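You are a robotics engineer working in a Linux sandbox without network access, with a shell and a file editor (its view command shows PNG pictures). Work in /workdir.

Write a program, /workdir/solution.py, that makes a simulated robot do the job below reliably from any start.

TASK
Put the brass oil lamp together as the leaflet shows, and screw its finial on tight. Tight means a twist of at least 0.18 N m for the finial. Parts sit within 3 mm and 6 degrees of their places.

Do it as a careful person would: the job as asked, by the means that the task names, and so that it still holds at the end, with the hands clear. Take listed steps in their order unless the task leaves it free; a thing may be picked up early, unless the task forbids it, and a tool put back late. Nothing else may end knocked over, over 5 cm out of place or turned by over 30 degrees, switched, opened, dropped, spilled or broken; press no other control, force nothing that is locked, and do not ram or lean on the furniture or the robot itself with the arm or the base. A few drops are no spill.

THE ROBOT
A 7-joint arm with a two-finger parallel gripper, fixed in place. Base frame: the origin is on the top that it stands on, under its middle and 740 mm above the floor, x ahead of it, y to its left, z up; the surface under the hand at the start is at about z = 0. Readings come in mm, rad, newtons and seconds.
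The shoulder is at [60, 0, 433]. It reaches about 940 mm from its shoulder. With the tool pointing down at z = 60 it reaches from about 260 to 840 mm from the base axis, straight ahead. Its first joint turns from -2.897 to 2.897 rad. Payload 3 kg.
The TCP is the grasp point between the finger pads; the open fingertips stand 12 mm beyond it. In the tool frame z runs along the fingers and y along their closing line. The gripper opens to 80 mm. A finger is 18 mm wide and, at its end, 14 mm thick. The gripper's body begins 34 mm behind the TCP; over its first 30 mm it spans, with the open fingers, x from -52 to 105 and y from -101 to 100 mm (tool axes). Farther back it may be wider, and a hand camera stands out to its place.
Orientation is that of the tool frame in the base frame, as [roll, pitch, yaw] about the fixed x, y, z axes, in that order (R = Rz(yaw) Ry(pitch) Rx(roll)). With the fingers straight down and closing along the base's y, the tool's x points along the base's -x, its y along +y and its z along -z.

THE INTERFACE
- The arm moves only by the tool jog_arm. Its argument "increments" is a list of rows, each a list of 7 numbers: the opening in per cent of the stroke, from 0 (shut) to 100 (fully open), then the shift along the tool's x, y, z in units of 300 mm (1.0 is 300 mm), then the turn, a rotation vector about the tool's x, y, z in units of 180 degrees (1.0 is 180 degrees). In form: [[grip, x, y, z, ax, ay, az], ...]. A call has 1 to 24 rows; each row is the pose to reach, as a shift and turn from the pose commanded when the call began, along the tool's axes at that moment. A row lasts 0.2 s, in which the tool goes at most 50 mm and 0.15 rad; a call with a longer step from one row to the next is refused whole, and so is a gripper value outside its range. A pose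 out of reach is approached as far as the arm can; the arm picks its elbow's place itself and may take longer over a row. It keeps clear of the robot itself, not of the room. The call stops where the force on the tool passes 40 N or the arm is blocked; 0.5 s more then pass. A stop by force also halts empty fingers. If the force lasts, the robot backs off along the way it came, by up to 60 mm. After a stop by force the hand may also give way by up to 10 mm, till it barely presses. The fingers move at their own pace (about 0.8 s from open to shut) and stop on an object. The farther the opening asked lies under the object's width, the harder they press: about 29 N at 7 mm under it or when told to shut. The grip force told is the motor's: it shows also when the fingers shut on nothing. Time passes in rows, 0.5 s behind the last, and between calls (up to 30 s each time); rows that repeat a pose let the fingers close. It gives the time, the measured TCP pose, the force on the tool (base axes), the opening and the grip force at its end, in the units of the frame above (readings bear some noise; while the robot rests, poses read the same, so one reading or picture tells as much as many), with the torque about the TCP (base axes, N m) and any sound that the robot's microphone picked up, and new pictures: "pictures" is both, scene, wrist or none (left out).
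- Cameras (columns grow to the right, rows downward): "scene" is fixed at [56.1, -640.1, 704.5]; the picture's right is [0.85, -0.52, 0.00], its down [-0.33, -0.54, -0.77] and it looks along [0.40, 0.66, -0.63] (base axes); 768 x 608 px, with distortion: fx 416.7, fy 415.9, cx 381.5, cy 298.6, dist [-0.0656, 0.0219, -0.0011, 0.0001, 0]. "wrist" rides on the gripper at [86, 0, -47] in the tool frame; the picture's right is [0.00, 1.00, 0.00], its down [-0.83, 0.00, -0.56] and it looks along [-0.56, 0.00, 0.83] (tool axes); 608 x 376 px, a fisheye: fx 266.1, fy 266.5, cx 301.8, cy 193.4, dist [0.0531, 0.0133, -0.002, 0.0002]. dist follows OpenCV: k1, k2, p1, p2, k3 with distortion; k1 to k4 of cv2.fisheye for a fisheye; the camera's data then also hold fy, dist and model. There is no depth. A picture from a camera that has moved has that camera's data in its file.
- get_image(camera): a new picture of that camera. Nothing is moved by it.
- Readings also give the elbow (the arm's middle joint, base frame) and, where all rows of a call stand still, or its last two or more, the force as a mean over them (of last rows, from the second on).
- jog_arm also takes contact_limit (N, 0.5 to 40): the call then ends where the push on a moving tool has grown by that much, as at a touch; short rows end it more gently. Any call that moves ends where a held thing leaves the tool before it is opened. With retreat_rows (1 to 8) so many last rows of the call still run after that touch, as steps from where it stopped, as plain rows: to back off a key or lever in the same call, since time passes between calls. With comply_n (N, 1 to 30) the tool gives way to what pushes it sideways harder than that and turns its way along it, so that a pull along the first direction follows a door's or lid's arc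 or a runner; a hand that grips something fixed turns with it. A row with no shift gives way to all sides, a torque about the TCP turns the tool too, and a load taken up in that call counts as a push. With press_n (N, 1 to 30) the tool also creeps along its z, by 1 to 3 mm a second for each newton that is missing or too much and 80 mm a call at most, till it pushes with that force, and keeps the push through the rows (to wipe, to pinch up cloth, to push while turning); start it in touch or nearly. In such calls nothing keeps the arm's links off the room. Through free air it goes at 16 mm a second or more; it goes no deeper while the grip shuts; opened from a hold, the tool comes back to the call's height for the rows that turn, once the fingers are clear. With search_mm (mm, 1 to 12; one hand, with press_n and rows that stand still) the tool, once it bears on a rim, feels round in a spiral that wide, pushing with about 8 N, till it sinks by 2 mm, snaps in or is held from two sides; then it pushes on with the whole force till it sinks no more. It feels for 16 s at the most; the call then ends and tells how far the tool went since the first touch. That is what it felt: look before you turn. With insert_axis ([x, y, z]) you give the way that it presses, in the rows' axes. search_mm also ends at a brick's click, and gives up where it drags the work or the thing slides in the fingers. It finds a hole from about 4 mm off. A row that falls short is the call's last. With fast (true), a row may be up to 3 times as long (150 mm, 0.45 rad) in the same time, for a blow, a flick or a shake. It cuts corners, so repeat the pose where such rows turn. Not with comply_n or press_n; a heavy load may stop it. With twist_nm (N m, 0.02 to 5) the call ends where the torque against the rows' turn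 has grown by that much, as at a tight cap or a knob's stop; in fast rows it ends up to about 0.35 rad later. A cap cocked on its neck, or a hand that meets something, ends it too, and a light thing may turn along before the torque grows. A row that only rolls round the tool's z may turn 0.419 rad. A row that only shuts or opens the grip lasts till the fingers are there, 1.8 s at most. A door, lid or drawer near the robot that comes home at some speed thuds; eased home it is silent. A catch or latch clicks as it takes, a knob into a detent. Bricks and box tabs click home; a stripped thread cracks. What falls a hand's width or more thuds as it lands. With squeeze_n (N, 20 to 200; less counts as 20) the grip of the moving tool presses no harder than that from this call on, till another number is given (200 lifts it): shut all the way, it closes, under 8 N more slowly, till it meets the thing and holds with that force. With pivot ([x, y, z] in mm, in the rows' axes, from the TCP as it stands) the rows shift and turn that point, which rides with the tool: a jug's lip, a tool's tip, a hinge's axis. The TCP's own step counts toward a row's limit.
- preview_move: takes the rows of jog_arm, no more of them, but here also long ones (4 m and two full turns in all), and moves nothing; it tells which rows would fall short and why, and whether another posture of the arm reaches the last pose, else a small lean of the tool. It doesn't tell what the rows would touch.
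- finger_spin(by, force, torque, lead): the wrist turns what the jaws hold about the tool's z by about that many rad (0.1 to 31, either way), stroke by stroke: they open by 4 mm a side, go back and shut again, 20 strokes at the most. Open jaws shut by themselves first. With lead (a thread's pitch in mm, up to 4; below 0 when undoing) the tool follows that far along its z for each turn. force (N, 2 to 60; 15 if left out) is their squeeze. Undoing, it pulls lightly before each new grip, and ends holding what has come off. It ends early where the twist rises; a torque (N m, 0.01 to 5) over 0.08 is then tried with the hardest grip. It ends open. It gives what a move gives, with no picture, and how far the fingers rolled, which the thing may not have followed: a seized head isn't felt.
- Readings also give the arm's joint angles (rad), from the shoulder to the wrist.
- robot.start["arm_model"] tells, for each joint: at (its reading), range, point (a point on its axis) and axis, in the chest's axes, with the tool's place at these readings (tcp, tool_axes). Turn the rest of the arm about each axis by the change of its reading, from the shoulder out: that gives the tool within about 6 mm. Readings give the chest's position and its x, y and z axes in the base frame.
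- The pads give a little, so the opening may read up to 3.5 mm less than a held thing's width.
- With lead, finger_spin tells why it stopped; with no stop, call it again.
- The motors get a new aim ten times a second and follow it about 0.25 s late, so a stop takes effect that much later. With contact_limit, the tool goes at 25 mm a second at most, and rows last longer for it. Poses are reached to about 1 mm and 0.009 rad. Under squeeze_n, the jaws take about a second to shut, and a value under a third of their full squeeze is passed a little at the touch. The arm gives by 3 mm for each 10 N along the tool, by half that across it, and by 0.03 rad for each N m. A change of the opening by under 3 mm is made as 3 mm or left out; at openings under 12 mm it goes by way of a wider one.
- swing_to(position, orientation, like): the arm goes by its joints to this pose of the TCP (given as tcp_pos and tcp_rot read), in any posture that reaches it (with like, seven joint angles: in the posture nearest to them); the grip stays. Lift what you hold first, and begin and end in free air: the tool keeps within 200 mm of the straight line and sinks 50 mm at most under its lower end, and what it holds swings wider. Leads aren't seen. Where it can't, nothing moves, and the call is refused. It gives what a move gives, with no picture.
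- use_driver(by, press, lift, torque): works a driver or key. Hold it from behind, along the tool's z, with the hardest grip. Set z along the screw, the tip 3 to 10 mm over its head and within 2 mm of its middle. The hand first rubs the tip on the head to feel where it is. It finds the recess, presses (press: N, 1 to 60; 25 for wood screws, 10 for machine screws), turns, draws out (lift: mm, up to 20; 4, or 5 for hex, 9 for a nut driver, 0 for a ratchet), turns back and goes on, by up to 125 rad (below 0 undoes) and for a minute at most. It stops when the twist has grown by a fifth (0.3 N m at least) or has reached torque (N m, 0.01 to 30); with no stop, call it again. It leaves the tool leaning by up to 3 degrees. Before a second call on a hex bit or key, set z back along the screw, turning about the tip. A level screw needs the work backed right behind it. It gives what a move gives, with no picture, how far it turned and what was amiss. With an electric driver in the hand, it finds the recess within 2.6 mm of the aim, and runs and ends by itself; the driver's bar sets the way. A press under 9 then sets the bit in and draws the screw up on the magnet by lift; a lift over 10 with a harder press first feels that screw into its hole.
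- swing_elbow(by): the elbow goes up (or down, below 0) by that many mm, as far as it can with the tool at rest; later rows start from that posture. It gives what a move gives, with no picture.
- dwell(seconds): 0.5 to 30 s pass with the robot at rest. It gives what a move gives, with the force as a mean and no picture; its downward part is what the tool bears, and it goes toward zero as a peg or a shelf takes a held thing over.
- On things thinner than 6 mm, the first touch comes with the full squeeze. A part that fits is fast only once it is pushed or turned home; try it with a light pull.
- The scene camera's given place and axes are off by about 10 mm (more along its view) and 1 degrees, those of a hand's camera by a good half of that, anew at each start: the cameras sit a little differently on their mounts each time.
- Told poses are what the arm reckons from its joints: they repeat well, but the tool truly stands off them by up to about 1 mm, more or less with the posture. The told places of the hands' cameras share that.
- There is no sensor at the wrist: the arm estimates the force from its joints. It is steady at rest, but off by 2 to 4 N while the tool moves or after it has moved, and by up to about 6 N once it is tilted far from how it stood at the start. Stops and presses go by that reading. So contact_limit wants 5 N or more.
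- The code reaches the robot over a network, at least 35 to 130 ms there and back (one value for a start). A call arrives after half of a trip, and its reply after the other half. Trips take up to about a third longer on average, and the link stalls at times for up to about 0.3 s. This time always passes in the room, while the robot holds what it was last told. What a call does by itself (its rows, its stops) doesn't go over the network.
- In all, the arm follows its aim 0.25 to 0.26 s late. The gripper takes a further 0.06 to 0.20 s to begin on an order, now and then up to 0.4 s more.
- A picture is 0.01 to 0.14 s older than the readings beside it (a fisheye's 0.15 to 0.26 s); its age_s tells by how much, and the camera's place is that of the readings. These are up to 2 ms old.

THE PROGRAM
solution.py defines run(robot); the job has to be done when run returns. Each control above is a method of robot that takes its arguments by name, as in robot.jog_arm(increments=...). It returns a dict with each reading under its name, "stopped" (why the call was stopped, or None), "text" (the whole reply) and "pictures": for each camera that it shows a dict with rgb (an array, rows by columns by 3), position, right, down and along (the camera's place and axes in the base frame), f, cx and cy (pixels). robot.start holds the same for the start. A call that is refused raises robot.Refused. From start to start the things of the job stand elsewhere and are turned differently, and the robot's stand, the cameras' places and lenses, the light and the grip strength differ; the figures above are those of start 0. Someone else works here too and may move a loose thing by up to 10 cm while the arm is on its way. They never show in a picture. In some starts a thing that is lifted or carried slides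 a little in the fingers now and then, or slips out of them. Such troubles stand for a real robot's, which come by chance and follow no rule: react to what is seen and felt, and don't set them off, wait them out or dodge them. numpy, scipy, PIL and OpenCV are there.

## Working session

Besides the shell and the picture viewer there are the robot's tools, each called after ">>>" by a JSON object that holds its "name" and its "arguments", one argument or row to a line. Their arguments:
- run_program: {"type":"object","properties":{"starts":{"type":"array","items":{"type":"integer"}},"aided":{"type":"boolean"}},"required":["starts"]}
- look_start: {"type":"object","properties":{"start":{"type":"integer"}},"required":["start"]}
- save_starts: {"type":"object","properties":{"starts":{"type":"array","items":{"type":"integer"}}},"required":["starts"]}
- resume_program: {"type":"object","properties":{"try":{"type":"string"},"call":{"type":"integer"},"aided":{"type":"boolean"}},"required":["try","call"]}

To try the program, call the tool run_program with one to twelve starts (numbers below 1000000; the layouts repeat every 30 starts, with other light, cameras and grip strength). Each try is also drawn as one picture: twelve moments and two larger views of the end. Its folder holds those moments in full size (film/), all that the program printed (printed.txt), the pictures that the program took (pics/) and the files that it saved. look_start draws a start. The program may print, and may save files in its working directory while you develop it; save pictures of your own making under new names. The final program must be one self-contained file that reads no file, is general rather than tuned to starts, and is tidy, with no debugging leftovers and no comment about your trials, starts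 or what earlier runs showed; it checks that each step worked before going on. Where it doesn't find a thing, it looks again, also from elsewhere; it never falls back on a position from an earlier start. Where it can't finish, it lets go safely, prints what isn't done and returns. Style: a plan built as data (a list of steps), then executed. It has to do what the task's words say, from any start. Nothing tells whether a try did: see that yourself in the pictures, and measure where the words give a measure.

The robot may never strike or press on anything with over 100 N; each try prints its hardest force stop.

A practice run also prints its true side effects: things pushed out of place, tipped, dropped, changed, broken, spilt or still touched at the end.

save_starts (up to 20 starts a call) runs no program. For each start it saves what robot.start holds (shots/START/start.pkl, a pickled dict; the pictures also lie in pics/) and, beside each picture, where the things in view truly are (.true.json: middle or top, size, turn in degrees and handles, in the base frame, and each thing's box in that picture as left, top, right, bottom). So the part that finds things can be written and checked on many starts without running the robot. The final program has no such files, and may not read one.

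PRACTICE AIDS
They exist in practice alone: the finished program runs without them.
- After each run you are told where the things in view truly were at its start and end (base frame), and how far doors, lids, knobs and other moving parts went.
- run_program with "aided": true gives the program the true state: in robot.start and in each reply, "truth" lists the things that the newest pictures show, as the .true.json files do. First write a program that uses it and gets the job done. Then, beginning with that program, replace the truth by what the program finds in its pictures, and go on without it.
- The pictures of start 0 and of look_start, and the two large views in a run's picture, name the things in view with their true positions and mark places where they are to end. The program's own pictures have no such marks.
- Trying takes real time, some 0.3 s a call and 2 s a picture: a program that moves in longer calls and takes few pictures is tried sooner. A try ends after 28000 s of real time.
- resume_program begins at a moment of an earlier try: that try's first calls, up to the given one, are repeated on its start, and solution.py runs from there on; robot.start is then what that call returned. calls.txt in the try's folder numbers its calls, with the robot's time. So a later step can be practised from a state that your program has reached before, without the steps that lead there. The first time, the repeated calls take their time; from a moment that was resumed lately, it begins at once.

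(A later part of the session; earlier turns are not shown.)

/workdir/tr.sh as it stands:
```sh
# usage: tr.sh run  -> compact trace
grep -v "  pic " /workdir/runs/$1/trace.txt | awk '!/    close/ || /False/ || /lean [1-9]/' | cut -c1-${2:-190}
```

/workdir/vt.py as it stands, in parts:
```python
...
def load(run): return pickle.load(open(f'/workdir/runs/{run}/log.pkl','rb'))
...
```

```bash
cd /workdir; for r in 15 23 25 20; do echo "== $r"; sh tr.sh 032_start$r 250 | awk '/screw|yaw|height finial|  X/' | tail -42 | sed 's/; the commanded.*//' | cut -c1-210; done
```

```text
== 15
 498.4     height finial 7.5 [   7.5 1194.5 1292. ] [527.0, 131.0, 223.0]
 558.8   ! finger_spin screw_tight tcp [527.1 131.1 214.9] gap 41.6 F [-0.7, -3.7, -0.4]   13.998
 560.6   yaw 30.0 48.0 N 0.1 q7 -0.805
 615.1   ! finger_spin screw_tight tcp [526.9 131.2 213.1] gap 41.6 F [-0.3, -4.0, -0.6]   13.998
 616.9   yaw -53.0 48.0 N 0.0 q7 0.585
 652.8   ! finger_spin screw_tight tcp [527.3 131.  211.8] gap 41.3 F [-3.5, -1.5, -0.1] the twist at the wrist rose to the torque asked for  4.311
 654.6   yaw 67.0 48.0 N 0.1 q7 0.796
 672.3   ! finger_spin screw_tight tcp [527.  130.9 214.1] gap 41.3 F [-0.6, -2.8, -2.2] the twist at the wrist rose to the torque asked for  0.977
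 674.1   yaw 66.0 48.0 N 0.1 q7 0.778
 682.0   yaw 42.0 48.0 N 32.0 q7 0.787
 690.1   yaw 41.0 48.0 N 31.6 q7 0.782
 697.8   yaw 40.0 48.0 N 32.2 q7 0.791
 705.8   yaw 40.0 48.0 N 32.1 q7 0.773
 714.1   yaw 39.0 48.0 N 31.8 q7 0.791
 722.5   yaw 39.0 48.0 N 32.4 q7 0.798
 730.6   yaw 30.0 40.0 N 31.5 q7 0.817
 739.3   yaw 27.0 37.0 N 31.9 q7 0.808
 760.2   ! finger_spin screw_tight tcp [527.3 128.9 213.4] gap 41.6 F [-1.7, -3.3, -2.3] the twist at the wrist rose to the torque asked for  0.384
 762.0   yaw 27.0 37.0 N 0.0 q7 1.197
 770.1   yaw 25.0 37.0 N 31.7 q7 1.187
 801.3   ! finger_spin screw_tight tcp [521.8 130.9 213.4] gap 41.6 F [-1.5, -1.9, 0.2] the twist at the wrist rose to the torque asked for  0.646
 803.1   yaw 25.0 37.0 N 0.1 q7 -0.661
 811.5   yaw 12.0 24.0 N 31.9 q7 -0.654
 817.1   ! jog_arm screw_tight tcp [527.5 123.1 213.8] gap 0.0 F [-4.6, -8.1, -0.4] stopped in row 6: the held thing left the tool
 819.7   yaw 7.0 20.0 N 23.5 q7 -0.89
 841.4   ! finger_spin screw_tight tcp [521.6 132.3 212.7] gap 41.6 F [-0.6, -5.2, -1.1] the twist at the wrist rose to the torque asked for  0.279
 843.2   yaw 7.0 20.0 N 0.0 q7 -0.548
 848.9   ! jog_arm screw_tight tcp [525.8 126.8 213.7] gap 0.0 F [-7.0, -7.3, -0.6] stopped in row 6: the held thing left the tool
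 851.5   yaw 4.0 18.0 N 15.4 q7 -0.7
 858.6   ! jog_arm screw_tight>move tcp [529.1 131.7 227.2] gap 43.4 F [-1.7, -3.6, -1.3] stopped in row 5: the force on the tool changed by as much as was asked
 868.3   ! jog_arm screw_tight>move tcp [528.9 131.3 230.6] gap 43.4 F [-0.8, -3.0, -1.1] stopped in row 4: the force on the tool changed by as much as was asked
== 23
 559.4     height finial 7.5 [   7.5 1217.5 1294. ] [453.0, 41.0, 223.0]
 618.0   ! finger_spin screw_tight tcp [452.6  40.  214.4] gap 41.3 F [-1.1, -0.9, -3.2]   13.998
 619.7   yaw -127.0 153.0 N 0.1 q7 -1.101
 672.1   ! finger_spin screw_tight tcp [452.3  40.7 211.9] gap 41.3 F [-2.4, -2.3, -1.3]   13.998
 673.8   yaw 153.0 153.0 N 0.1 q7 0.342
 709.7   ! finger_spin screw_tight tcp [452.7  40.6 213.1] gap 41.3 F [-2.3, -2.1, -0.5] the twist at the wrist rose to the torque asked for  3.718
 711.4   yaw -96.0 153.0 N 0.1 q7 0.461
 727.4   ! finger_spin screw_tight tcp [452.7  40.6 214. ] gap 41.5 F [-2.9, -1.8, -2.2] the twist at the wrist rose to the torque asked for  0.646
 729.1   yaw -96.0 153.0 N 0.0 q7 1.19
 736.6   yaw -112.0 153.0 N 23.7 q7 1.192
 744.0   yaw -113.0 152.0 N 23.9 q7 1.19
 752.0   yaw -114.0 152.0 N 23.9 q7 1.189
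 760.0   yaw -115.0 152.0 N 23.7 q7 1.189
 768.2   yaw -116.0 152.0 N 24.4 q7 1.183
 776.5   yaw -119.0 150.0 N 23.7 q7 1.196
 785.4   yaw -125.0 144.0 N 24.3 q7 1.183
 791.1   ! jog_arm screw_tight tcp [458.9  36.9 215.3] gap 0.0 F [-0.7, -8.9, -3.5] stopped in row 7: the held thing left the tool
 793.7   yaw -132.0 137.0 N 19.0 q7 1.143
 824.9   ! finger_spin screw_tight tcp [443.2  38.7 213.9] gap 41.3 F [-2.2, -1.7, -1.1] the twist at the wrist rose to the torque asked for  0.925
 826.6   yaw -133.0 137.0 N 0.1 q7 -0.904
 835.2   yaw -146.0 125.0 N 24.1 q7 -0.897
 843.2   yaw -157.0 115.0 N 24.2 q7 -0.895
 851.6   yaw -172.0 99.0 N 24.1 q7 -0.916
 871.9   ! finger_spin screw_tight tcp [445.7  46.  213. ] gap 40.1 F [-0.4, 0.7, 0.2] the twist at the wrist rose to the torque asked for  0.314
 873.6   yaw -173.0 99.0 N 0.0 q7 -0.339
 879.1   ! jog_arm screw_tight tcp [448.   38.4 212.8] gap 0.0 F [-8.3, -4.3, -3.0] stopped in row 5: the held thing left the tool
 881.9   yaw -174.0 99.0 N 18.4 q7 -0.639
 888.8   ! jog_arm screw_tight>move tcp [452.7  41.5 226.7] gap 43.5 F [-2.5, 0.6, -0.8] stopped in row 6: the force on the tool changed by as much as was asked
 895.6   ! jog_arm screw_tight>move tcp [454.2  41.6 231.4] gap 43.5 F [-0.9, 0.8, 1.6] stopped in row 4: the force on the tool changed by as much as was asked
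 918.8   ! finger_spin screw_tight tcp [463.1  44.3 213.7] gap 40.0 F [-1.1, -1.5, 0.1] the twist at the wrist rose to the torque asked for  0.489
 920.5   yaw -174.0 99.0 N 0.2 q7 -2.084
 929.1   yaw 148.0 61.0 N 24.3 q7 -1.808
== 25
 514.4     height finial 6.5 [   6.5 1152.  1245. ] [473.0, 133.0, 223.0]
 573.0   ! finger_spin screw_tight tcp [472.6 131.6 214.7] gap 41.6 F [0.6, 0.3, -3.1]   13.998
 574.8   yaw 33.0 47.0 N 0.1 q7 -0.88
 627.4   ! finger_spin screw_tight tcp [472.4 132.1 212.6] gap 41.6 F [0.0, -1.5, -2.4]   13.998
 629.2   yaw -49.0 47.0 N 0.1 q7 0.555
 664.8   ! finger_spin screw_tight tcp [472.5 131.8 212.5] gap 41.6 F [1.9, -2.1, -4.2] the twist at the wrist rose to the torque asked for  4.416
 666.6   yaw 67.0 47.0 N 0.2 q7 -1.014
 696.0   ! finger_spin screw_tight tcp [472.2 131.6 214.5] gap 41.6 F [-0.3, -0.4, -2.0] the twist at the wrist rose to the torque asked for  3.107
 697.8   yaw 58.0 46.0 N 0.0 q7 -0.862
 706.2   yaw 58.0 46.0 N 23.8 q7 -0.871
 714.4   yaw 57.0 46.0 N 24.0 q7 -0.86
 723.1   yaw 53.0 42.0 N 23.3 q7 -0.859
 729.5   ! jog_arm screw_tight tcp [473.7 127.6 213.2] gap 0.0 F [-4.0, -6.4, -3.6] stopped in row 8: the held thing left the tool
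 732.2   yaw 42.0 32.0 N 18.1 q7 -0.857
 753.5   ! finger_spin screw_tight tcp [476.2 132.3 214.1] gap 39.3 F [-0.4, -0.3, -2.2] the twist at the wrist rose to the torque asked for  0.559
 755.3   yaw 43.0 33.0 N 0.1 q7 -1.134
 764.0   yaw 17.0 7.0 N 23.9 q7 -1.161
 789.3   ! finger_spin screw_tight tcp [470.3 139.4 214.7] gap 42.1 F [0.5, -0.9, -1.7] the twist at the wrist rose to the torque asked for  0.977
 791.1   yaw 15.0 6.0 N 0.0 q7 -1.227
 799.3   yaw 14.0 5.0 N 23.9 q7 -1.255
 846.1   ! finger_spin screw_tight tcp [470.2 137.7 212.9] gap 41.1 F [1.7, -1.2, -3.0] the twist at the wrist rose to the torque asked for  2.95
 847.9   yaw 11.0 5.0 N 0.0 q7 -1.155
 856.4   yaw 6.0 1.0 N 24.5 q7 -1.189
 865.6   ! jog_arm screw_tight>move tcp [473.6 132.4 222.5] gap 42.9 F [0.3, 0.9, -2.5] stopped in row 7: the force on the tool changed by as much as was asked
 898.0   ! finger_spin screw_tight tcp [478.8 140.1 212.8] gap 41.1 F [0.9, -1.0, -4.0] the twist at the wrist rose to the torque asked for  0.506
 899.8   yaw 6.0 1.0 N 0.0 q7 0.531
 908.4   yaw -21.0 -27.0 N 24.5 q7 0.508
== 20
 347.5   X check_hold Failure the small dish slipped out of the fingers
 347.5   X take Failure the small dish slipped out of the fingers
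 557.0     height finial 7.0 [   7.  1227.5 1277. ] [497.0, 265.0, 223.0]
 617.5   ! finger_spin screw_tight tcp [496.5 264.8 215.5] gap 41.6 F [-0.4, -0.8, 0.8]   13.998
 619.3   yaw -87.0 86.0 N 0.0 q7 -0.712
 672.6   ! finger_spin screw_tight tcp [496.3 265.  212.6] gap 41.6 F [-0.7, -0.7, 1.2]   13.998
 674.5   yaw -168.0 86.0 N 0.2 q7 0.761
 715.1   ! finger_spin screw_tight tcp [496.5 264.9 212.8] gap 41.2 F [0.0, -0.1, 0.1] the twist at the wrist rose to the torque asked for  5.236
 716.9   yaw -55.0 86.0 N 0.0 q7 0.134
 787.0   ! finger_spin screw_tight tcp [496.8 264.7 214. ] gap 40.8 F [0.1, -1.0, 0.1]   13.998
 788.8   yaw -63.0 85.0 N 0.0 q7 1.485
 850.7   ! finger_spin screw_tight tcp [496.1 264.2 215.3] gap 41.6 F [-0.3, -0.5, 0.7]   13.439
 852.5   yaw -68.0 84.0 N 0.1 q7 2.068
 936.4   ! finger_spin screw_tight tcp [495.6 263.9 214.8] gap 41.6 F [0.0, -0.4, 0.9]   13.998
 938.2   yaw -73.0 82.0 N 0.1 q7 -0.204
 997.2   ! finger_spin screw_tight tcp [495.3 264.  216.3] gap 41.8 F [-0.2, 0.6, -0.7]   13.998
 999.0   yaw -78.0 80.0 N 0.1 q7 1.15
1070.7   ! finger_spin screw_tight tcp [496.  263.  216.8] gap 41.6 F [-0.3, -0.6, 0.5]   6.178
1072.5   yaw -86.0 79.0 N 0.0 q7 -1.559
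1127.3   ! finger_spin screw_tight tcp [495.2 263.6 217.8] gap 41.2 F [-0.5, 0.4, -0.1] the twist at the wrist rose to the torque asked for  8.36
1129.1   yaw -89.0 78.0 N 0.1 q7 -2.505
1136.1   yaw -89.0 77.0 N 28.0 q7 -1.861
1144.5   yaw -96.0 72.0 N 27.7 q7 -1.862
1151.0   ! jog_arm screw_tight tcp [503.  262.9 214.3] gap 0.0 F [5.2, -3.1, -1.4] stopped in row 8: the held thing left the tool
1153.7   yaw -103.0 64.0 N 20.6 q7 -1.84
1161.5   ! jog_arm screw_tight>move tcp [496.4 264.8 227.1] gap 43.6 F [-1.6, -0.1, 1.8] stopped in row 6: the force on the tool changed by as much as was asked
1168.6   ! jog_arm screw_tight>move tcp [496.6 266.4 232.2] gap 43.6 F [-2.3, 1.5, 2.3] stopped in row 5: the force on the tool changed by as much as was asked
1176.1   ! jog_arm screw_tight>move tcp [497.4 264.8 228.6] gap 43.4 F [-0.1, 0.7, 1.9] stopped in row 5: the force on the tool changed by as much as was asked
1197.4   ! finger_spin screw_tight tcp [497.  258.6 215.1] gap 39.0 F [0.1, -1.3, 0.3] it turns too hard, or the strokes slip, at about 0.21 N m  0.384
1199.2   yaw -104.0 64.0 N 0.0 q7 1.302
```

```bash
cd /workdir; for r in 16 19 21 24 27 28 29; do echo "== $r"; grep -E "  yaw|finger_spin screw" runs/032_start$r/trace.txt | sed -E 's/.*finger_spin.*\] (.*)/[\1]/; s/ *[0-9.]+ +yaw (\S+) (\S+) N (\S+) q7.*/\1\/\2(\3)/' | tr '\n' ' '; echo; done
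```

```text
== 16
[  13.998] -99.0/-68.0(0.0) [  13.998] 179.0/-68.0(0.0) [the twist at the wrist rose to the torque asked for  3.91] -61.0/-68.0(0.1) [the twist at the wrist rose to the torque asked for  0.017] -65.0/-68.0(0.1) -90.0/-68.0(34.0) -93.0/-68.0(34.4) -93.0/-68.0(33.3) -94.0/-68.0(34.4) -95.0/-68.0(33.3) -95.0/-68.0(33.5) -96.0/-68.0(34.0) -97.0/-68.0(33.8) 
== 19
[  13.998] -81.0/-138.0(0.1) [  13.998] -163.0/-138.0(0.1) [the twist at the wrist rose to the torque asked for  3.473] -37.0/-138.0(0.0) [the twist at the wrist rose to the torque asked for  0.384] -50.0/-138.0(0.1) -77.0/-138.0(30.5) -80.0/-138.0(31.4) -81.0/-138.0(30.8) -81.0/-138.0(31.1) -82.0/-138.0(30.3) -82.0/-138.0(30.3) -83.0/-138.0(30.4) -83.0/-138.0(30.3) 
== 21
[  13.998] -11.0/-51.0(0.0) [  13.998] -97.0/-51.0(0.0) [the twist at the wrist rose to the torque asked for  5.882] 10.0/-51.0(0.0) [the twist at the wrist rose to the torque asked for  3.194] 6.0/-51.0(0.0) 5.0/-51.0(26.3) 5.0/-51.0(25.7) 5.0/-51.0(25.4) 4.0/-51.0(26.2) 4.0/-51.0(26.0) 4.0/-51.0(26.0) 3.0/-51.0(25.8) 3.0/-51.0(26.0) 
== 24
[  13.998] -97.0/-169.0(0.0) [  13.998] -178.0/-169.0(0.0) [the twist at the wrist rose to the torque asked for  3.438] -52.0/-169.0(0.1) [  13.806] -62.0/-170.0(0.0) [the twist at the wrist rose to the torque asked for  4.747] -63.0/-171.0(0.0) -79.0/-171.0(29.9) -83.0/-171.0(29.3) -83.0/-171.0(28.4) -84.0/-171.0(29.6) -85.0/-171.0(29.4) -85.0/-171.0(28.8) -86.0/-171.0(29.1) -86.0/-171.0(29.7) 
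== 27
[  13.998] -149.0/32.0(0.1) [  13.998] 129.0/32.0(0.1) [the twist at the wrist rose to the torque asked for  4.782] -112.0/32.0(0.0) [the twist at the wrist rose to the torque asked for  0.035] -119.0/32.0(0.0) -119.0/32.0(21.8) -120.0/32.0(21.9) -120.0/32.0(22.1) -120.0/32.0(22.5) -121.0/32.0(22.0) -121.0/32.0(21.6) -121.0/32.0(22.7) -122.0/32.0(22.0) 
== 28
[  13.998] -106.0/-40.0(0.1) [  13.998] 174.0/-40.0(0.0) [it turns too hard, or the strokes slip, at about 0.24 N m  5.952] -68.0/-41.0(0.0) [  13.998] -78.0/-42.0(0.1) [the twist at the wrist rose to the torque asked for  3.037] -81.0/-42.0(0.1) [  13.998] -87.0/-42.0(0.1) [  13.998] -89.0/-43.0(0.1) [the twist at the wrist rose to the torque asked for  10.315] -92.0/-43.0(0.1) -92.0/-43.0(26.7) -93.0/-44.0(27.3) -93.0/-44.0(27.1) -94.0/-44.0(26.7) -94.0/-44.0(26.9) -95.0/-44.0(27.1) -95.0/-44.0(27.5) -95.0/-44.0(26.6) 
== 29
[  13.998] 11.0/-51.0(0.1) [  13.998] -70.0/-51.0(0.1) [the twist at the wrist rose to the torque asked for  5.253] 40.0/-51.0(0.1) [  13.858] 36.0/-52.0(0.0) [the twist at the wrist rose to the torque asked for  3.072] 26.0/-53.0(0.0) 16.0/-53.0(31.0) 14.0/-53.0(31.1) 12.0/-53.0(31.5) 11.0/-53.0(31.6) 10.0/-53.0(31.8) 8.0/-53.0(32.8) 8.0/-53.0(31.8) -7.0/-53.0(33.7) 
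```

```bash
cd /workdir; python3 - <<'EOF'
import pickle,numpy as np
np.set_printoptions(precision=1,suppress=True)
for run in ['032_start15','032_start23','032_start25','032_start16','032_start29']:
  L=pickle.load(open(f'/workdir/runs/{run}/log.pkl','rb'));print(run,L[-1][2]['lamp'])
  for t,r,d in [e for e in L if e[0].startswith('screw')][:13]:
    T={x['name']:x for x in r['truth']}
    print('  ',r['time'],r['tcp_pos'],r['tcp_rot'],r['contact_force'],T['finial']['centre'],T['finial']['yaw'],T['lamp foot']['yaw'],r['joint angles'][6])
EOF
```

```text
032_start15 [528.1 131.2   0. ]
   560.6 [527.2, 131.1, 214.9] [3.131, -0.004, -2.136] [-0.5, -3.7, -0.4] [527.0, 131.0, 221.0] 30.0 48.0 -0.805
   616.9 [526.8, 131.2, 213.1] [-3.136, -0.015, 2.705] [-0.2, -4.3, -0.6] [527.0, 131.0, 218.0] -53.0 48.0 0.585
   654.6 [527.3, 131.0, 211.8] [-3.138, -0.018, 2.438] [-3.5, -1.6, -0.1] [527.0, 131.0, 218.0] 67.0 48.0 0.796
   674.1 [527.0, 131.0, 214.1] [3.14, -0.021, 2.47] [-0.6, -2.8, -2.1] [527.0, 131.0, 218.0] 66.0 48.0 0.778
   682.0 [528.1, 131.3, 213.9] [3.14, -0.021, 2.468] [-1.6, -2.8, -0.2] [527.0, 131.0, 218.0] 42.0 48.0 0.787
   690.1 [528.5, 131.2, 214.0] [3.14, -0.019, 2.468] [-2.9, -3.4, -0.5] [527.0, 131.0, 218.0] 41.0 48.0 0.782
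   697.8 [527.2, 130.8, 213.6] [3.14, -0.02, 2.469] [-2.3, -1.9, -2.3] [527.0, 131.0, 218.0] 40.0 48.0 0.791
   705.8 [527.9, 130.5, 214.3] [-3.142, -0.024, 2.478] [-1.3, -3.5, -2.5] [527.0, 131.0, 218.0] 40.0 48.0 0.773
   714.1 [527.7, 130.5, 213.9] [3.141, -0.021, 2.47] [-1.0, -1.7, 0.0] [527.0, 131.0, 218.0] 39.0 48.0 0.791
   722.5 [528.5, 130.0, 213.7] [3.141, -0.021, 2.472] [-1.1, -4.1, -1.6] [527.0, 131.0, 218.0] 39.0 48.0 0.798
   730.6 [527.0, 132.1, 214.1] [3.14, -0.021, 2.464] [-2.5, -2.8, -1.6] [522.0, 136.0, 218.0] 30.0 40.0 0.817
   739.3 [528.4, 130.5, 214.5] [3.138, -0.022, 2.472] [-2.1, -4.4, -1.3] [523.0, 135.0, 218.0] 27.0 37.0 0.808
   762.0 [527.3, 128.9, 213.4] [-3.142, -0.005, 2.184] [-1.7, -3.2, -2.4] [523.0, 135.0, 218.0] 27.0 37.0 1.197
032_start23 [453.2  40.6   0. ]
   619.7 [452.6, 40.0, 214.4] [3.131, 0.005, -1.962] [-1.1, -0.9, -3.2] [453.0, 41.0, 221.0] -127.0 153.0 -1.101
   673.8 [452.3, 40.7, 211.9] [3.136, -0.007, 2.885] [-2.3, -2.3, -1.2] [453.0, 41.0, 218.0] 153.0 153.0 0.342
   711.4 [452.8, 40.6, 213.1] [3.136, -0.005, 2.77] [-2.4, -2.1, -0.6] [453.0, 41.0, 218.0] -96.0 153.0 0.461
   729.1 [452.7, 40.6, 214.0] [3.142, -0.011, 2.033] [-3.0, -1.8, -2.2] [453.0, 41.0, 218.0] -96.0 153.0 1.19
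   736.6 [453.6, 41.1, 213.8] [-3.142, -0.012, 2.029] [-1.3, 0.3, -1.7] [453.0, 41.0, 218.0] -112.0 153.0 1.192
   744.0 [452.4, 40.9, 214.5] [-3.142, -0.009, 2.037] [-0.6, -2.1, -1.1] [453.0, 40.0, 218.0] -113.0 152.0 1.19
   752.0 [453.1, 39.7, 213.5] [-3.14, -0.011, 2.033] [-1.7, -0.3, -0.3] [453.0, 40.0, 218.0] -114.0 152.0 1.189
   760.0 [452.7, 40.3, 213.5] [-3.138, -0.011, 2.038] [-0.4, -1.4, 0.0] [452.0, 41.0, 218.0] -115.0 152.0 1.189
   768.2 [452.8, 40.0, 214.3] [-3.142, -0.011, 2.037] [-2.8, 0.4, -0.3] [452.0, 41.0, 218.0] -116.0 152.0 1.183
   776.5 [452.1, 41.1, 213.6] [3.142, -0.01, 2.028] [-1.2, -0.2, -1.5] [451.0, 42.0, 218.0] -119.0 150.0 1.196
   785.4 [451.8, 41.0, 214.3] [-3.14, -0.014, 2.031] [-0.7, -0.3, -2.2] [448.0, 48.0, 218.0] -125.0 144.0 1.183
   793.7 [458.8, 37.0, 215.4] [3.138, 0.0, 2.089] [-1.2, -1.3, -0.1] [447.0, 44.0, 218.0] -132.0 137.0 1.143
   826.6 [443.2, 38.7, 213.8] [3.141, 0.005, -2.15] [-2.3, -1.8, -1.1] [447.0, 45.0, 218.0] -133.0 137.0 -0.904
032_start25 [473.5 131.8   0. ]
   574.8 [472.5, 131.6, 214.7] [3.131, 0.01, -1.962] [0.5, 0.3, -3.1] [473.0, 133.0, 221.0] 33.0 47.0 -0.88
   629.2 [472.4, 132.1, 212.6] [3.131, -0.004, 2.888] [0.2, -1.8, -2.4] [473.0, 133.0, 218.0] -49.0 47.0 0.555
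   666.6 [472.5, 131.8, 212.5] [3.142, 0.019, -1.813] [1.7, -1.9, -4.1] [473.0, 133.0, 218.0] 67.0 47.0 -1.014
   697.8 [472.2, 131.6, 214.5] [3.14, 0.017, -1.963] [-0.2, -0.6, -2.0] [473.0, 133.0, 218.0] 58.0 46.0 -0.862
   706.2 [472.4, 131.9, 213.5] [3.138, 0.018, -1.955] [1.5, -0.1, -4.4] [473.0, 133.0, 218.0] 58.0 46.0 -0.871
   714.4 [472.4, 132.1, 213.7] [3.142, 0.016, -1.958] [0.7, -2.4, -2.7] [473.0, 133.0, 218.0] 57.0 46.0 -0.86
   723.1 [471.5, 131.9, 213.7] [3.133, 0.016, -1.971] [0.6, -0.5, -2.5] [474.0, 137.0, 218.0] 53.0 42.0 -0.859
   732.2 [473.4, 127.5, 213.3] [-3.14, 0.012, -1.967] [0.3, -0.5, -2.2] [477.0, 144.0, 218.0] 42.0 32.0 -0.857
   755.3 [476.3, 132.3, 214.1] [3.137, -0.016, -1.627] [-0.6, 0.0, -2.4] [477.0, 144.0, 218.0] 43.0 33.0 -1.134
   764.0 [470.5, 132.3, 214.2] [3.131, -0.014, -1.606] [1.9, -0.9, -1.8] [471.0, 139.0, 218.0] 17.0 7.0 -1.161
   791.1 [470.3, 139.4, 214.7] [-3.141, -0.005, -1.539] [0.4, -1.1, -1.4] [470.0, 140.0, 218.0] 15.0 6.0 -1.227
   799.3 [470.8, 130.5, 214.1] [3.138, -0.007, -1.532] [-1.4, 0.7, -2.6] [471.0, 139.0, 218.0] 14.0 5.0 -1.255
   847.9 [470.2, 137.7, 212.9] [-3.142, 0.007, -1.616] [1.7, -1.2, -3.0] [470.0, 139.0, 218.0] 11.0 5.0 -1.155
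032_start16 [302.1 389.4   0. ]
   621.5 [302.2, 388.9, 215.6] [-3.131, 0.009, 2.58] [0.0, 0.2, -1.0] [302.0, 389.0, 221.0] -99.0 -68.0 1.602
   684.6 [301.9, 388.7, 213.6] [-3.136, -0.009, -2.002] [-0.5, 0.9, 0.0] [302.0, 389.0, 218.0] 179.0 -68.0 0.002
   716.1 [301.7, 388.7, 212.3] [-3.133, -0.003, -2.866] [-0.7, 2.7, 0.4] [302.0, 389.0, 218.0] -61.0 -68.0 0.836
   730.9 [302.3, 388.8, 214.2] [-3.137, -0.004, -2.964] [0.9, 1.9, 0.5] [302.0, 389.0, 218.0] -65.0 -68.0 0.92
   738.7 [302.4, 389.9, 214.1] [-3.138, -0.005, -2.965] [0.0, 0.7, 0.1] [302.0, 389.0, 218.0] -90.0 -68.0 0.92
   746.5 [302.2, 389.0, 214.0] [-3.136, -0.007, -2.958] [1.2, 1.5, 0.9] [302.0, 389.0, 218.0] -93.0 -68.0 0.911
   754.6 [302.0, 389.4, 213.9] [-3.138, -0.003, -2.966] [0.2, -0.1, 1.6] [302.0, 389.0, 218.0] -93.0 -68.0 0.925
   762.5 [302.0, 389.9, 213.9] [-3.136, 0.002, -2.965] [-0.4, -0.5, -0.1] [302.0, 389.0, 218.0] -94.0 -68.0 0.937
   770.2 [302.2, 388.9, 213.9] [-3.135, -0.011, -2.968] [1.3, 0.0, 0.9] [302.0, 389.0, 218.0] -95.0 -68.0 0.922
   778.2 [301.6, 389.6, 214.1] [-3.138, -0.001, -2.962] [-0.2, 0.0, 1.1] [302.0, 389.0, 218.0] -95.0 -68.0 0.925
   786.1 [302.9, 389.0, 214.0] [-3.14, -0.003, -2.965] [0.0, 0.9, 1.2] [302.0, 389.0, 218.0] -96.0 -68.0 0.922
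   794.1 [302.0, 388.8, 214.0] [-3.136, -0.007, -2.96] [0.7, 0.3, 0.5] [302.0, 389.0, 218.0] -97.0 -68.0 0.92
032_start29 [470.4 135.8   0. ]
   628.3 [470.3, 134.8, 216.1] [3.131, 0.002, -1.789] [0.5, -2.2, -0.8] [470.0, 136.0, 221.0] 11.0 -51.0 -1.025
   683.3 [470.3, 135.8, 214.9] [3.133, -0.004, 3.063] [-0.1, -1.9, 0.6] [470.0, 136.0, 218.0] -70.0 -51.0 0.394
   723.7 [470.5, 135.7, 214.0] [3.13, 0.002, -2.318] [1.4, -1.0, 1.0] [470.0, 136.0, 218.0] 40.0 -51.0 -0.496
   798.6 [470.1, 135.5, 215.8] [3.124, 0.007, -2.58] [0.1, -1.9, -0.1] [470.0, 136.0, 218.0] 36.0 -52.0 -0.255
   829.6 [470.1, 135.5, 215.4] [3.129, 0.005, -2.508] [1.0, -1.0, -1.2] [470.0, 136.0, 218.0] 26.0 -53.0 -0.312
   837.5 [470.6, 135.8, 214.4] [3.131, 0.011, -2.504] [0.4, -0.5, -0.4] [470.0, 136.0, 218.0] 16.0 -53.0 -0.316
   845.3 [470.3, 135.7, 213.9] [3.128, -0.001, -2.51] [-0.4, -0.7, 0.0] [470.0, 136.0, 218.0] 14.0 -53.0 -0.307
   853.1 [470.4, 136.0, 214.1] [3.127, 0.005, -2.508] [-0.2, -0.3, 0.7] [470.0, 136.0, 218.0] 12.0 -53.0 -0.312
   860.9 [470.2, 135.9, 213.9] [3.129, 0.01, -2.504] [1.7, 0.6, 0.3] [470.0, 136.0, 218.0] 11.0 -53.0 -0.319
   868.7 [470.4, 136.0, 213.6] [3.129, -0.002, -2.512] [1.2, -0.4, 0.2] [470.0, 136.0, 218.0] 10.0 -53.0 -0.304
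   876.5 [470.1, 135.7, 214.2] [3.131, 0.012, -2.506] [0.3, 0.2, 0.7] [470.0, 136.0, 218.0] 8.0 -53.0 -0.312
   884.6 [470.7, 136.1, 214.2] [3.124, 0.0, -2.51] [1.8, -0.5, 0.4] [470.0, 136.0, 218.0] 8.0 -53.0 -0.318
   892.4 [470.6, 135.8, 213.7] [3.128, 0.005, -2.504] [-0.2, -1.0, -0.3] [470.0, 136.0, 218.0] -7.0 -53.0 -0.318
```

```bash
cd /workdir; ls; wc -l src/*; cat src/e_arm.py
```

```text
all_truth.txt
body.py
cam.py
core.py
dev_job.py
dev_t1.py
dev_tail.py
dev_truth.py
exp_base.py
job.py
kin0.py
mk.sh
mont.py
pics
runs
shots
solution.py
src
start0
tmp
tr.sh
vt.py
   12 src/a_head.py
  218 src/b_body.py
  135 src/c_parts.py
  292 src/d_see.py
  240 src/e_arm.py
  206 src/f_world.py
  522 src/g_job.py
 1625 total


# ---------------------------------------------------------------- moving the arm

TWIST = 0.25  # N m; the finial needs 0.18, and the arm's reading of it is coarse
STROKE = 0.8


class Failure(Exception):
    """A step that did not work, with the reason."""


class OutOfReach(Failure):
    """A move for which no pose is in reach and clear."""


class GiveUp(Exception):
    """A state from which the job cannot go on."""


class Arm:
    """The robot, moved by poses in the base frame."""

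    def __init__(self, robot):
        self.robot, self.reply = robot, robot.start
        self.opening = 80.0
        self.calls_left = 1500

    @property
    def pose(self):
        return Pose(np.array(self.reply["tcp_pos"], float),
                    Rotation.from_euler("xyz", self.reply["tcp_rot"]).as_matrix())

    @property
    def joints(self):
        return np.array(self.reply["joint angles"], float)

    @property
    def gap(self):
        return self.reply["finger_gap"]

    def call(self, control, **arguments):
        self.calls_left -= 1
        if self.calls_left == 0:
            raise GiveUp("it takes too many moves")
        try:
            self.reply = getattr(self.robot, control)(**arguments)
        except self.robot.Refused as refusal:
            raise OutOfReach(f"{control} was refused: {refusal}") from refusal
        return self.reply

    def rows(self, poses):
        here = self.pose
        return [[float(v) for v in (self.opening / 0.8, *(here.R.T @ (to.p - here.p) / 300),
                                    *(rotvec(here.R.T @ to.R) / np.pi))] for to in poses]

    def follow(self, poses, **options):
        """Runs through the poses; tells whether it got to the last."""
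        for first in range(0, len(poses), 23):
            batch = poses[first:first + 23]
            self.call("jog_arm", increments=self.rows(batch + batch[-1:]), pictures="none", **options)
            if self.reply["stopped"] or not self.pose.is_like(batch[-1], 4.0, 0.04):
                return False
        return True

    def line(self, goal, step=35.0, **options):
        return self.follow(self.pose.between(goal, step, step / 300), **options)

    def reaches(self, poses):
        """Asks the robot whether it can run through these poses from where it is."""
        try:
            return "would fall short" not in self.robot.preview_move(increments=self.rows(poses))["text"]
        except self.robot.Refused:
            return False

    def set_opening(self, opening, **options):
        self.opening = float(np.clip(opening, 0, 80))
        self.follow([self.pose], **options)

    def swing(self, q, halvings=2):
        """Goes by the joints to a posture, in shorter stages if the robot asks for it; tells whether it got there."""
        goal = tool_pose(q)
        try:
            self.call("swing_to", position=goal.p.tolist(), like=[float(v) for v in q],
                      orientation=Rotation.from_matrix(goal.R).as_euler("xyz").tolist())
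        except OutOfReach:
            if halvings == 0:
                raise
            return self.swing((self.joints + q) / 2, halvings - 1) and self.swing(q, halvings - 1)
        return not self.reply["stopped"] and self.pose.is_like(goal, 8.0, 0.06)

    def feel_for_hole(self):
        """Presses lightly downward and feels round in a spiral, till what is held sinks."""
        self.call("jog_arm", increments=self.rows([self.pose] * 3), pictures="none",
                  press_n=5, search_mm=4, insert_axis=(-self.pose.R[2]).tolist())

    def turn_in(self, angle, opening):
        """Spins what is between the fingers down its thread and lets it go; tells whether the twist has risen."""
        stopped = self.call("finger_spin", by=angle, lead=1.0, force=15, torque=TWIST)["stopped"]
        self.set_opening(opening)
        if stopped and "twist" not in stopped:
            raise Failure(f"the spinning was cut short: {stopped}")
        return bool(stopped)

    def wrench(self, place, opening):
        """Tightening strokes with a grip that slips before the thread could strip; tells whether all ran through."""
        start = Pose(place, self.pose.R).rolled(np.clip(self.joints[6] - STROKE, -2.6, 0.6) - self.joints[6])
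        for _ in range(8):
            self.line(start)
            self.set_opening(0, squeeze_n=34)
            done = self.line(self.pose.rolled(STROKE)) and self.gap > opening / 2
            self.set_opening(opening)
            if not done:
                return False
        return True

    def picture(self):
        self.call("jog_arm", increments=self.rows([self.pose]), pictures="wrist")
        return self.reply["pictures"]["wrist"]


# ---------------------------------------------------------------- planning the moves

TABLE = Block(UP[None], np.zeros(1), 1.0)


def hand_spheres(opening, held=None):
    return np.vstack([HAND, finger_points(opening)] + ([] if held is None else [held.spheres()]))


def clearance(q, hand, obstacles):
    """The room left round the hand and the arm in one posture."""
    pose = tool_pose(q)
    return room_left(np.vstack([placed(hand, pose.R, pose.p), arm_spheres(q)]), obstacles)


class Station(NamedTuple):
    """Poses to be run through in straight lines, and the posture for the first."""
    poses: list
    q: np.ndarray
    cost: float


def is_clear(poses, hand, obstacles, least=0.0):
    """Whether the hand has room on straight lines through the poses."""
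    path = poses[:1] + [p for a, b in zip(poses, poses[1:]) for p in a.between(b, 30, 0.3)]
    return all(room_left(placed(hand, p.R, p.p), obstacles) >= least for p in path[::-1])


def runs_through(poses, obstacles):
    """The ways, as lists of postures, in which the arm can run through the poses."""
    for last in postures(poses[-1]):
        run = [last]
        for pose in poses[-2::-1]:
            run.insert(0, None if run[0] is None else solve_joints(pose, run[0]))
        if run[0] is not None and all(room_left(arm_spheres(q), obstacles) >= 0 for q in run):
            yield run


def stations(options, hand, obstacles, near):
    """The best few of the (poses, cost) options that are in reach and clear, each with another last pose."""
    found = []
    for poses, cost in sorted(options, key=lambda option: option[1]):
        if len(found) >= 10 and found[9].cost <= cost:
            break
        if any(station.poses[-1] is poses[-1] for station in found) or not is_clear(poses, hand, obstacles):
            continue
        for run in islice(runs_through(poses, obstacles), 1):
            effort = max(map(strain, run)) + 0.03 * run[-1][4] ** 2 + 0.005 * (run[0][6] - near[6]) ** 2
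            insort(found, Station(poses, run[0], cost + effort), key=lambda station: station.cost)
    return found


def raised(q, height):
    """A posture like q with the tool at this height at least, and at an easy reach."""
    pose = tool_pose(q)
    if pose.p[2] >= height:
        return q
    wrist = (pose.p - TOOL_LENGTH * pose.R[:, 2] - SHOULDER) * [1, 1, 0]
    reach = np.linalg.norm(wrist)
    outward = np.clip(np.clip(reach, 400, 620) - reach, pose.p[2] - height, height - pose.p[2])
    return solve_joints(pose.at_height(height).shifted(unit(wrist) * outward), q)


def joint_line(a, b, spacing=0.08):
    """Closely spaced postures from one to another."""
    return np.linspace(a, b, int(np.ceil(np.max(np.abs(b - a) * [2, 2, 2, 2, 1, 1, 0.6]) / spacing)) + 1)


def stages(a, b):
    """Postures that lead on to b, so many that the tool keeps near a straight line from each to the next."""
    places = np.array([tool_pose(q).p for q in joint_line(a, b, 0.3)])
    if len(places) < 2:
        return []
    bend = np.linalg.norm(places - np.linspace(places[0], places[-1], len(places)), axis=1).max()
    if bend < 140 and places[:, 2].min() > places[[0, -1], 2].min() - 30:
        return [b]
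    return stages(a, (a + b) / 2) + stages((a + b) / 2, b)


def detour(start, goal, is_free):
    """Postures from one to another with free lines between them, found by growing a tree from either end."""
    def furthest(a, b):
        return [a, *takewhile(is_free, joint_line(a, b)[1:])][-1]

    chance = np.random.default_rng(0)
    trees = [[[start]], [[goal]]]
    for _ in range(250):
        aim = np.clip(chance.normal(start + chance.random() * (goal - start), 0.5), JOINT_LOW + 0.1, JOINT_HIGH - 0.1)
        for tree in trees:
            branch = min(tree, key=lambda branch: np.linalg.norm(branch[-1] - aim))
            aim = furthest(branch[-1], aim)
            tree.append(branch + [aim])
        if np.allclose(trees[0][-1][-1], aim):
            path = trees[0][-1] + trees[1][-1][-2::-1]
            path, short = path if path[0] is start else path[::-1], [start]
            while len(path) > 1:
                path = path[next((k for k in range(len(path) - 1, 1, -1)
                                  if np.allclose(furthest(path[0], path[k]), path[k])), 1):]
                short.append(path[0])
            return short
        trees.reverse()
    raise OutOfReach("no clear way leads there")


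def route(start, goal, hand, obstacles):
    """Postures that lead from one to another: straight, over the top, or else by a detour."""
    least = min(0.0, clearance(start, hand, obstacles), clearance(goal, hand, obstacles)) - 1

    def is_free(q):
        pose = tool_pose(q)
        return pose.R[2, 2] < -0.2 and pose.p[2] < 560 and clearance(q, hand, obstacles) > least

    for heights in [(0, 0), (130, 130), (0, 280), (280, 0), (280, 280), (350, 350), (440, 440)]:
        path = [start, raised(start, heights[0]), raised(goal, heights[1]), goal]
        if all(q is not None for q in path) and all(is_free(q) for leg in pairwise(path) for q in joint_line(*leg)):
            break
    else:
        path = detour(start, goal, is_free)
    return [q for leg in pairwise(path) for q in stages(*leg)]
```

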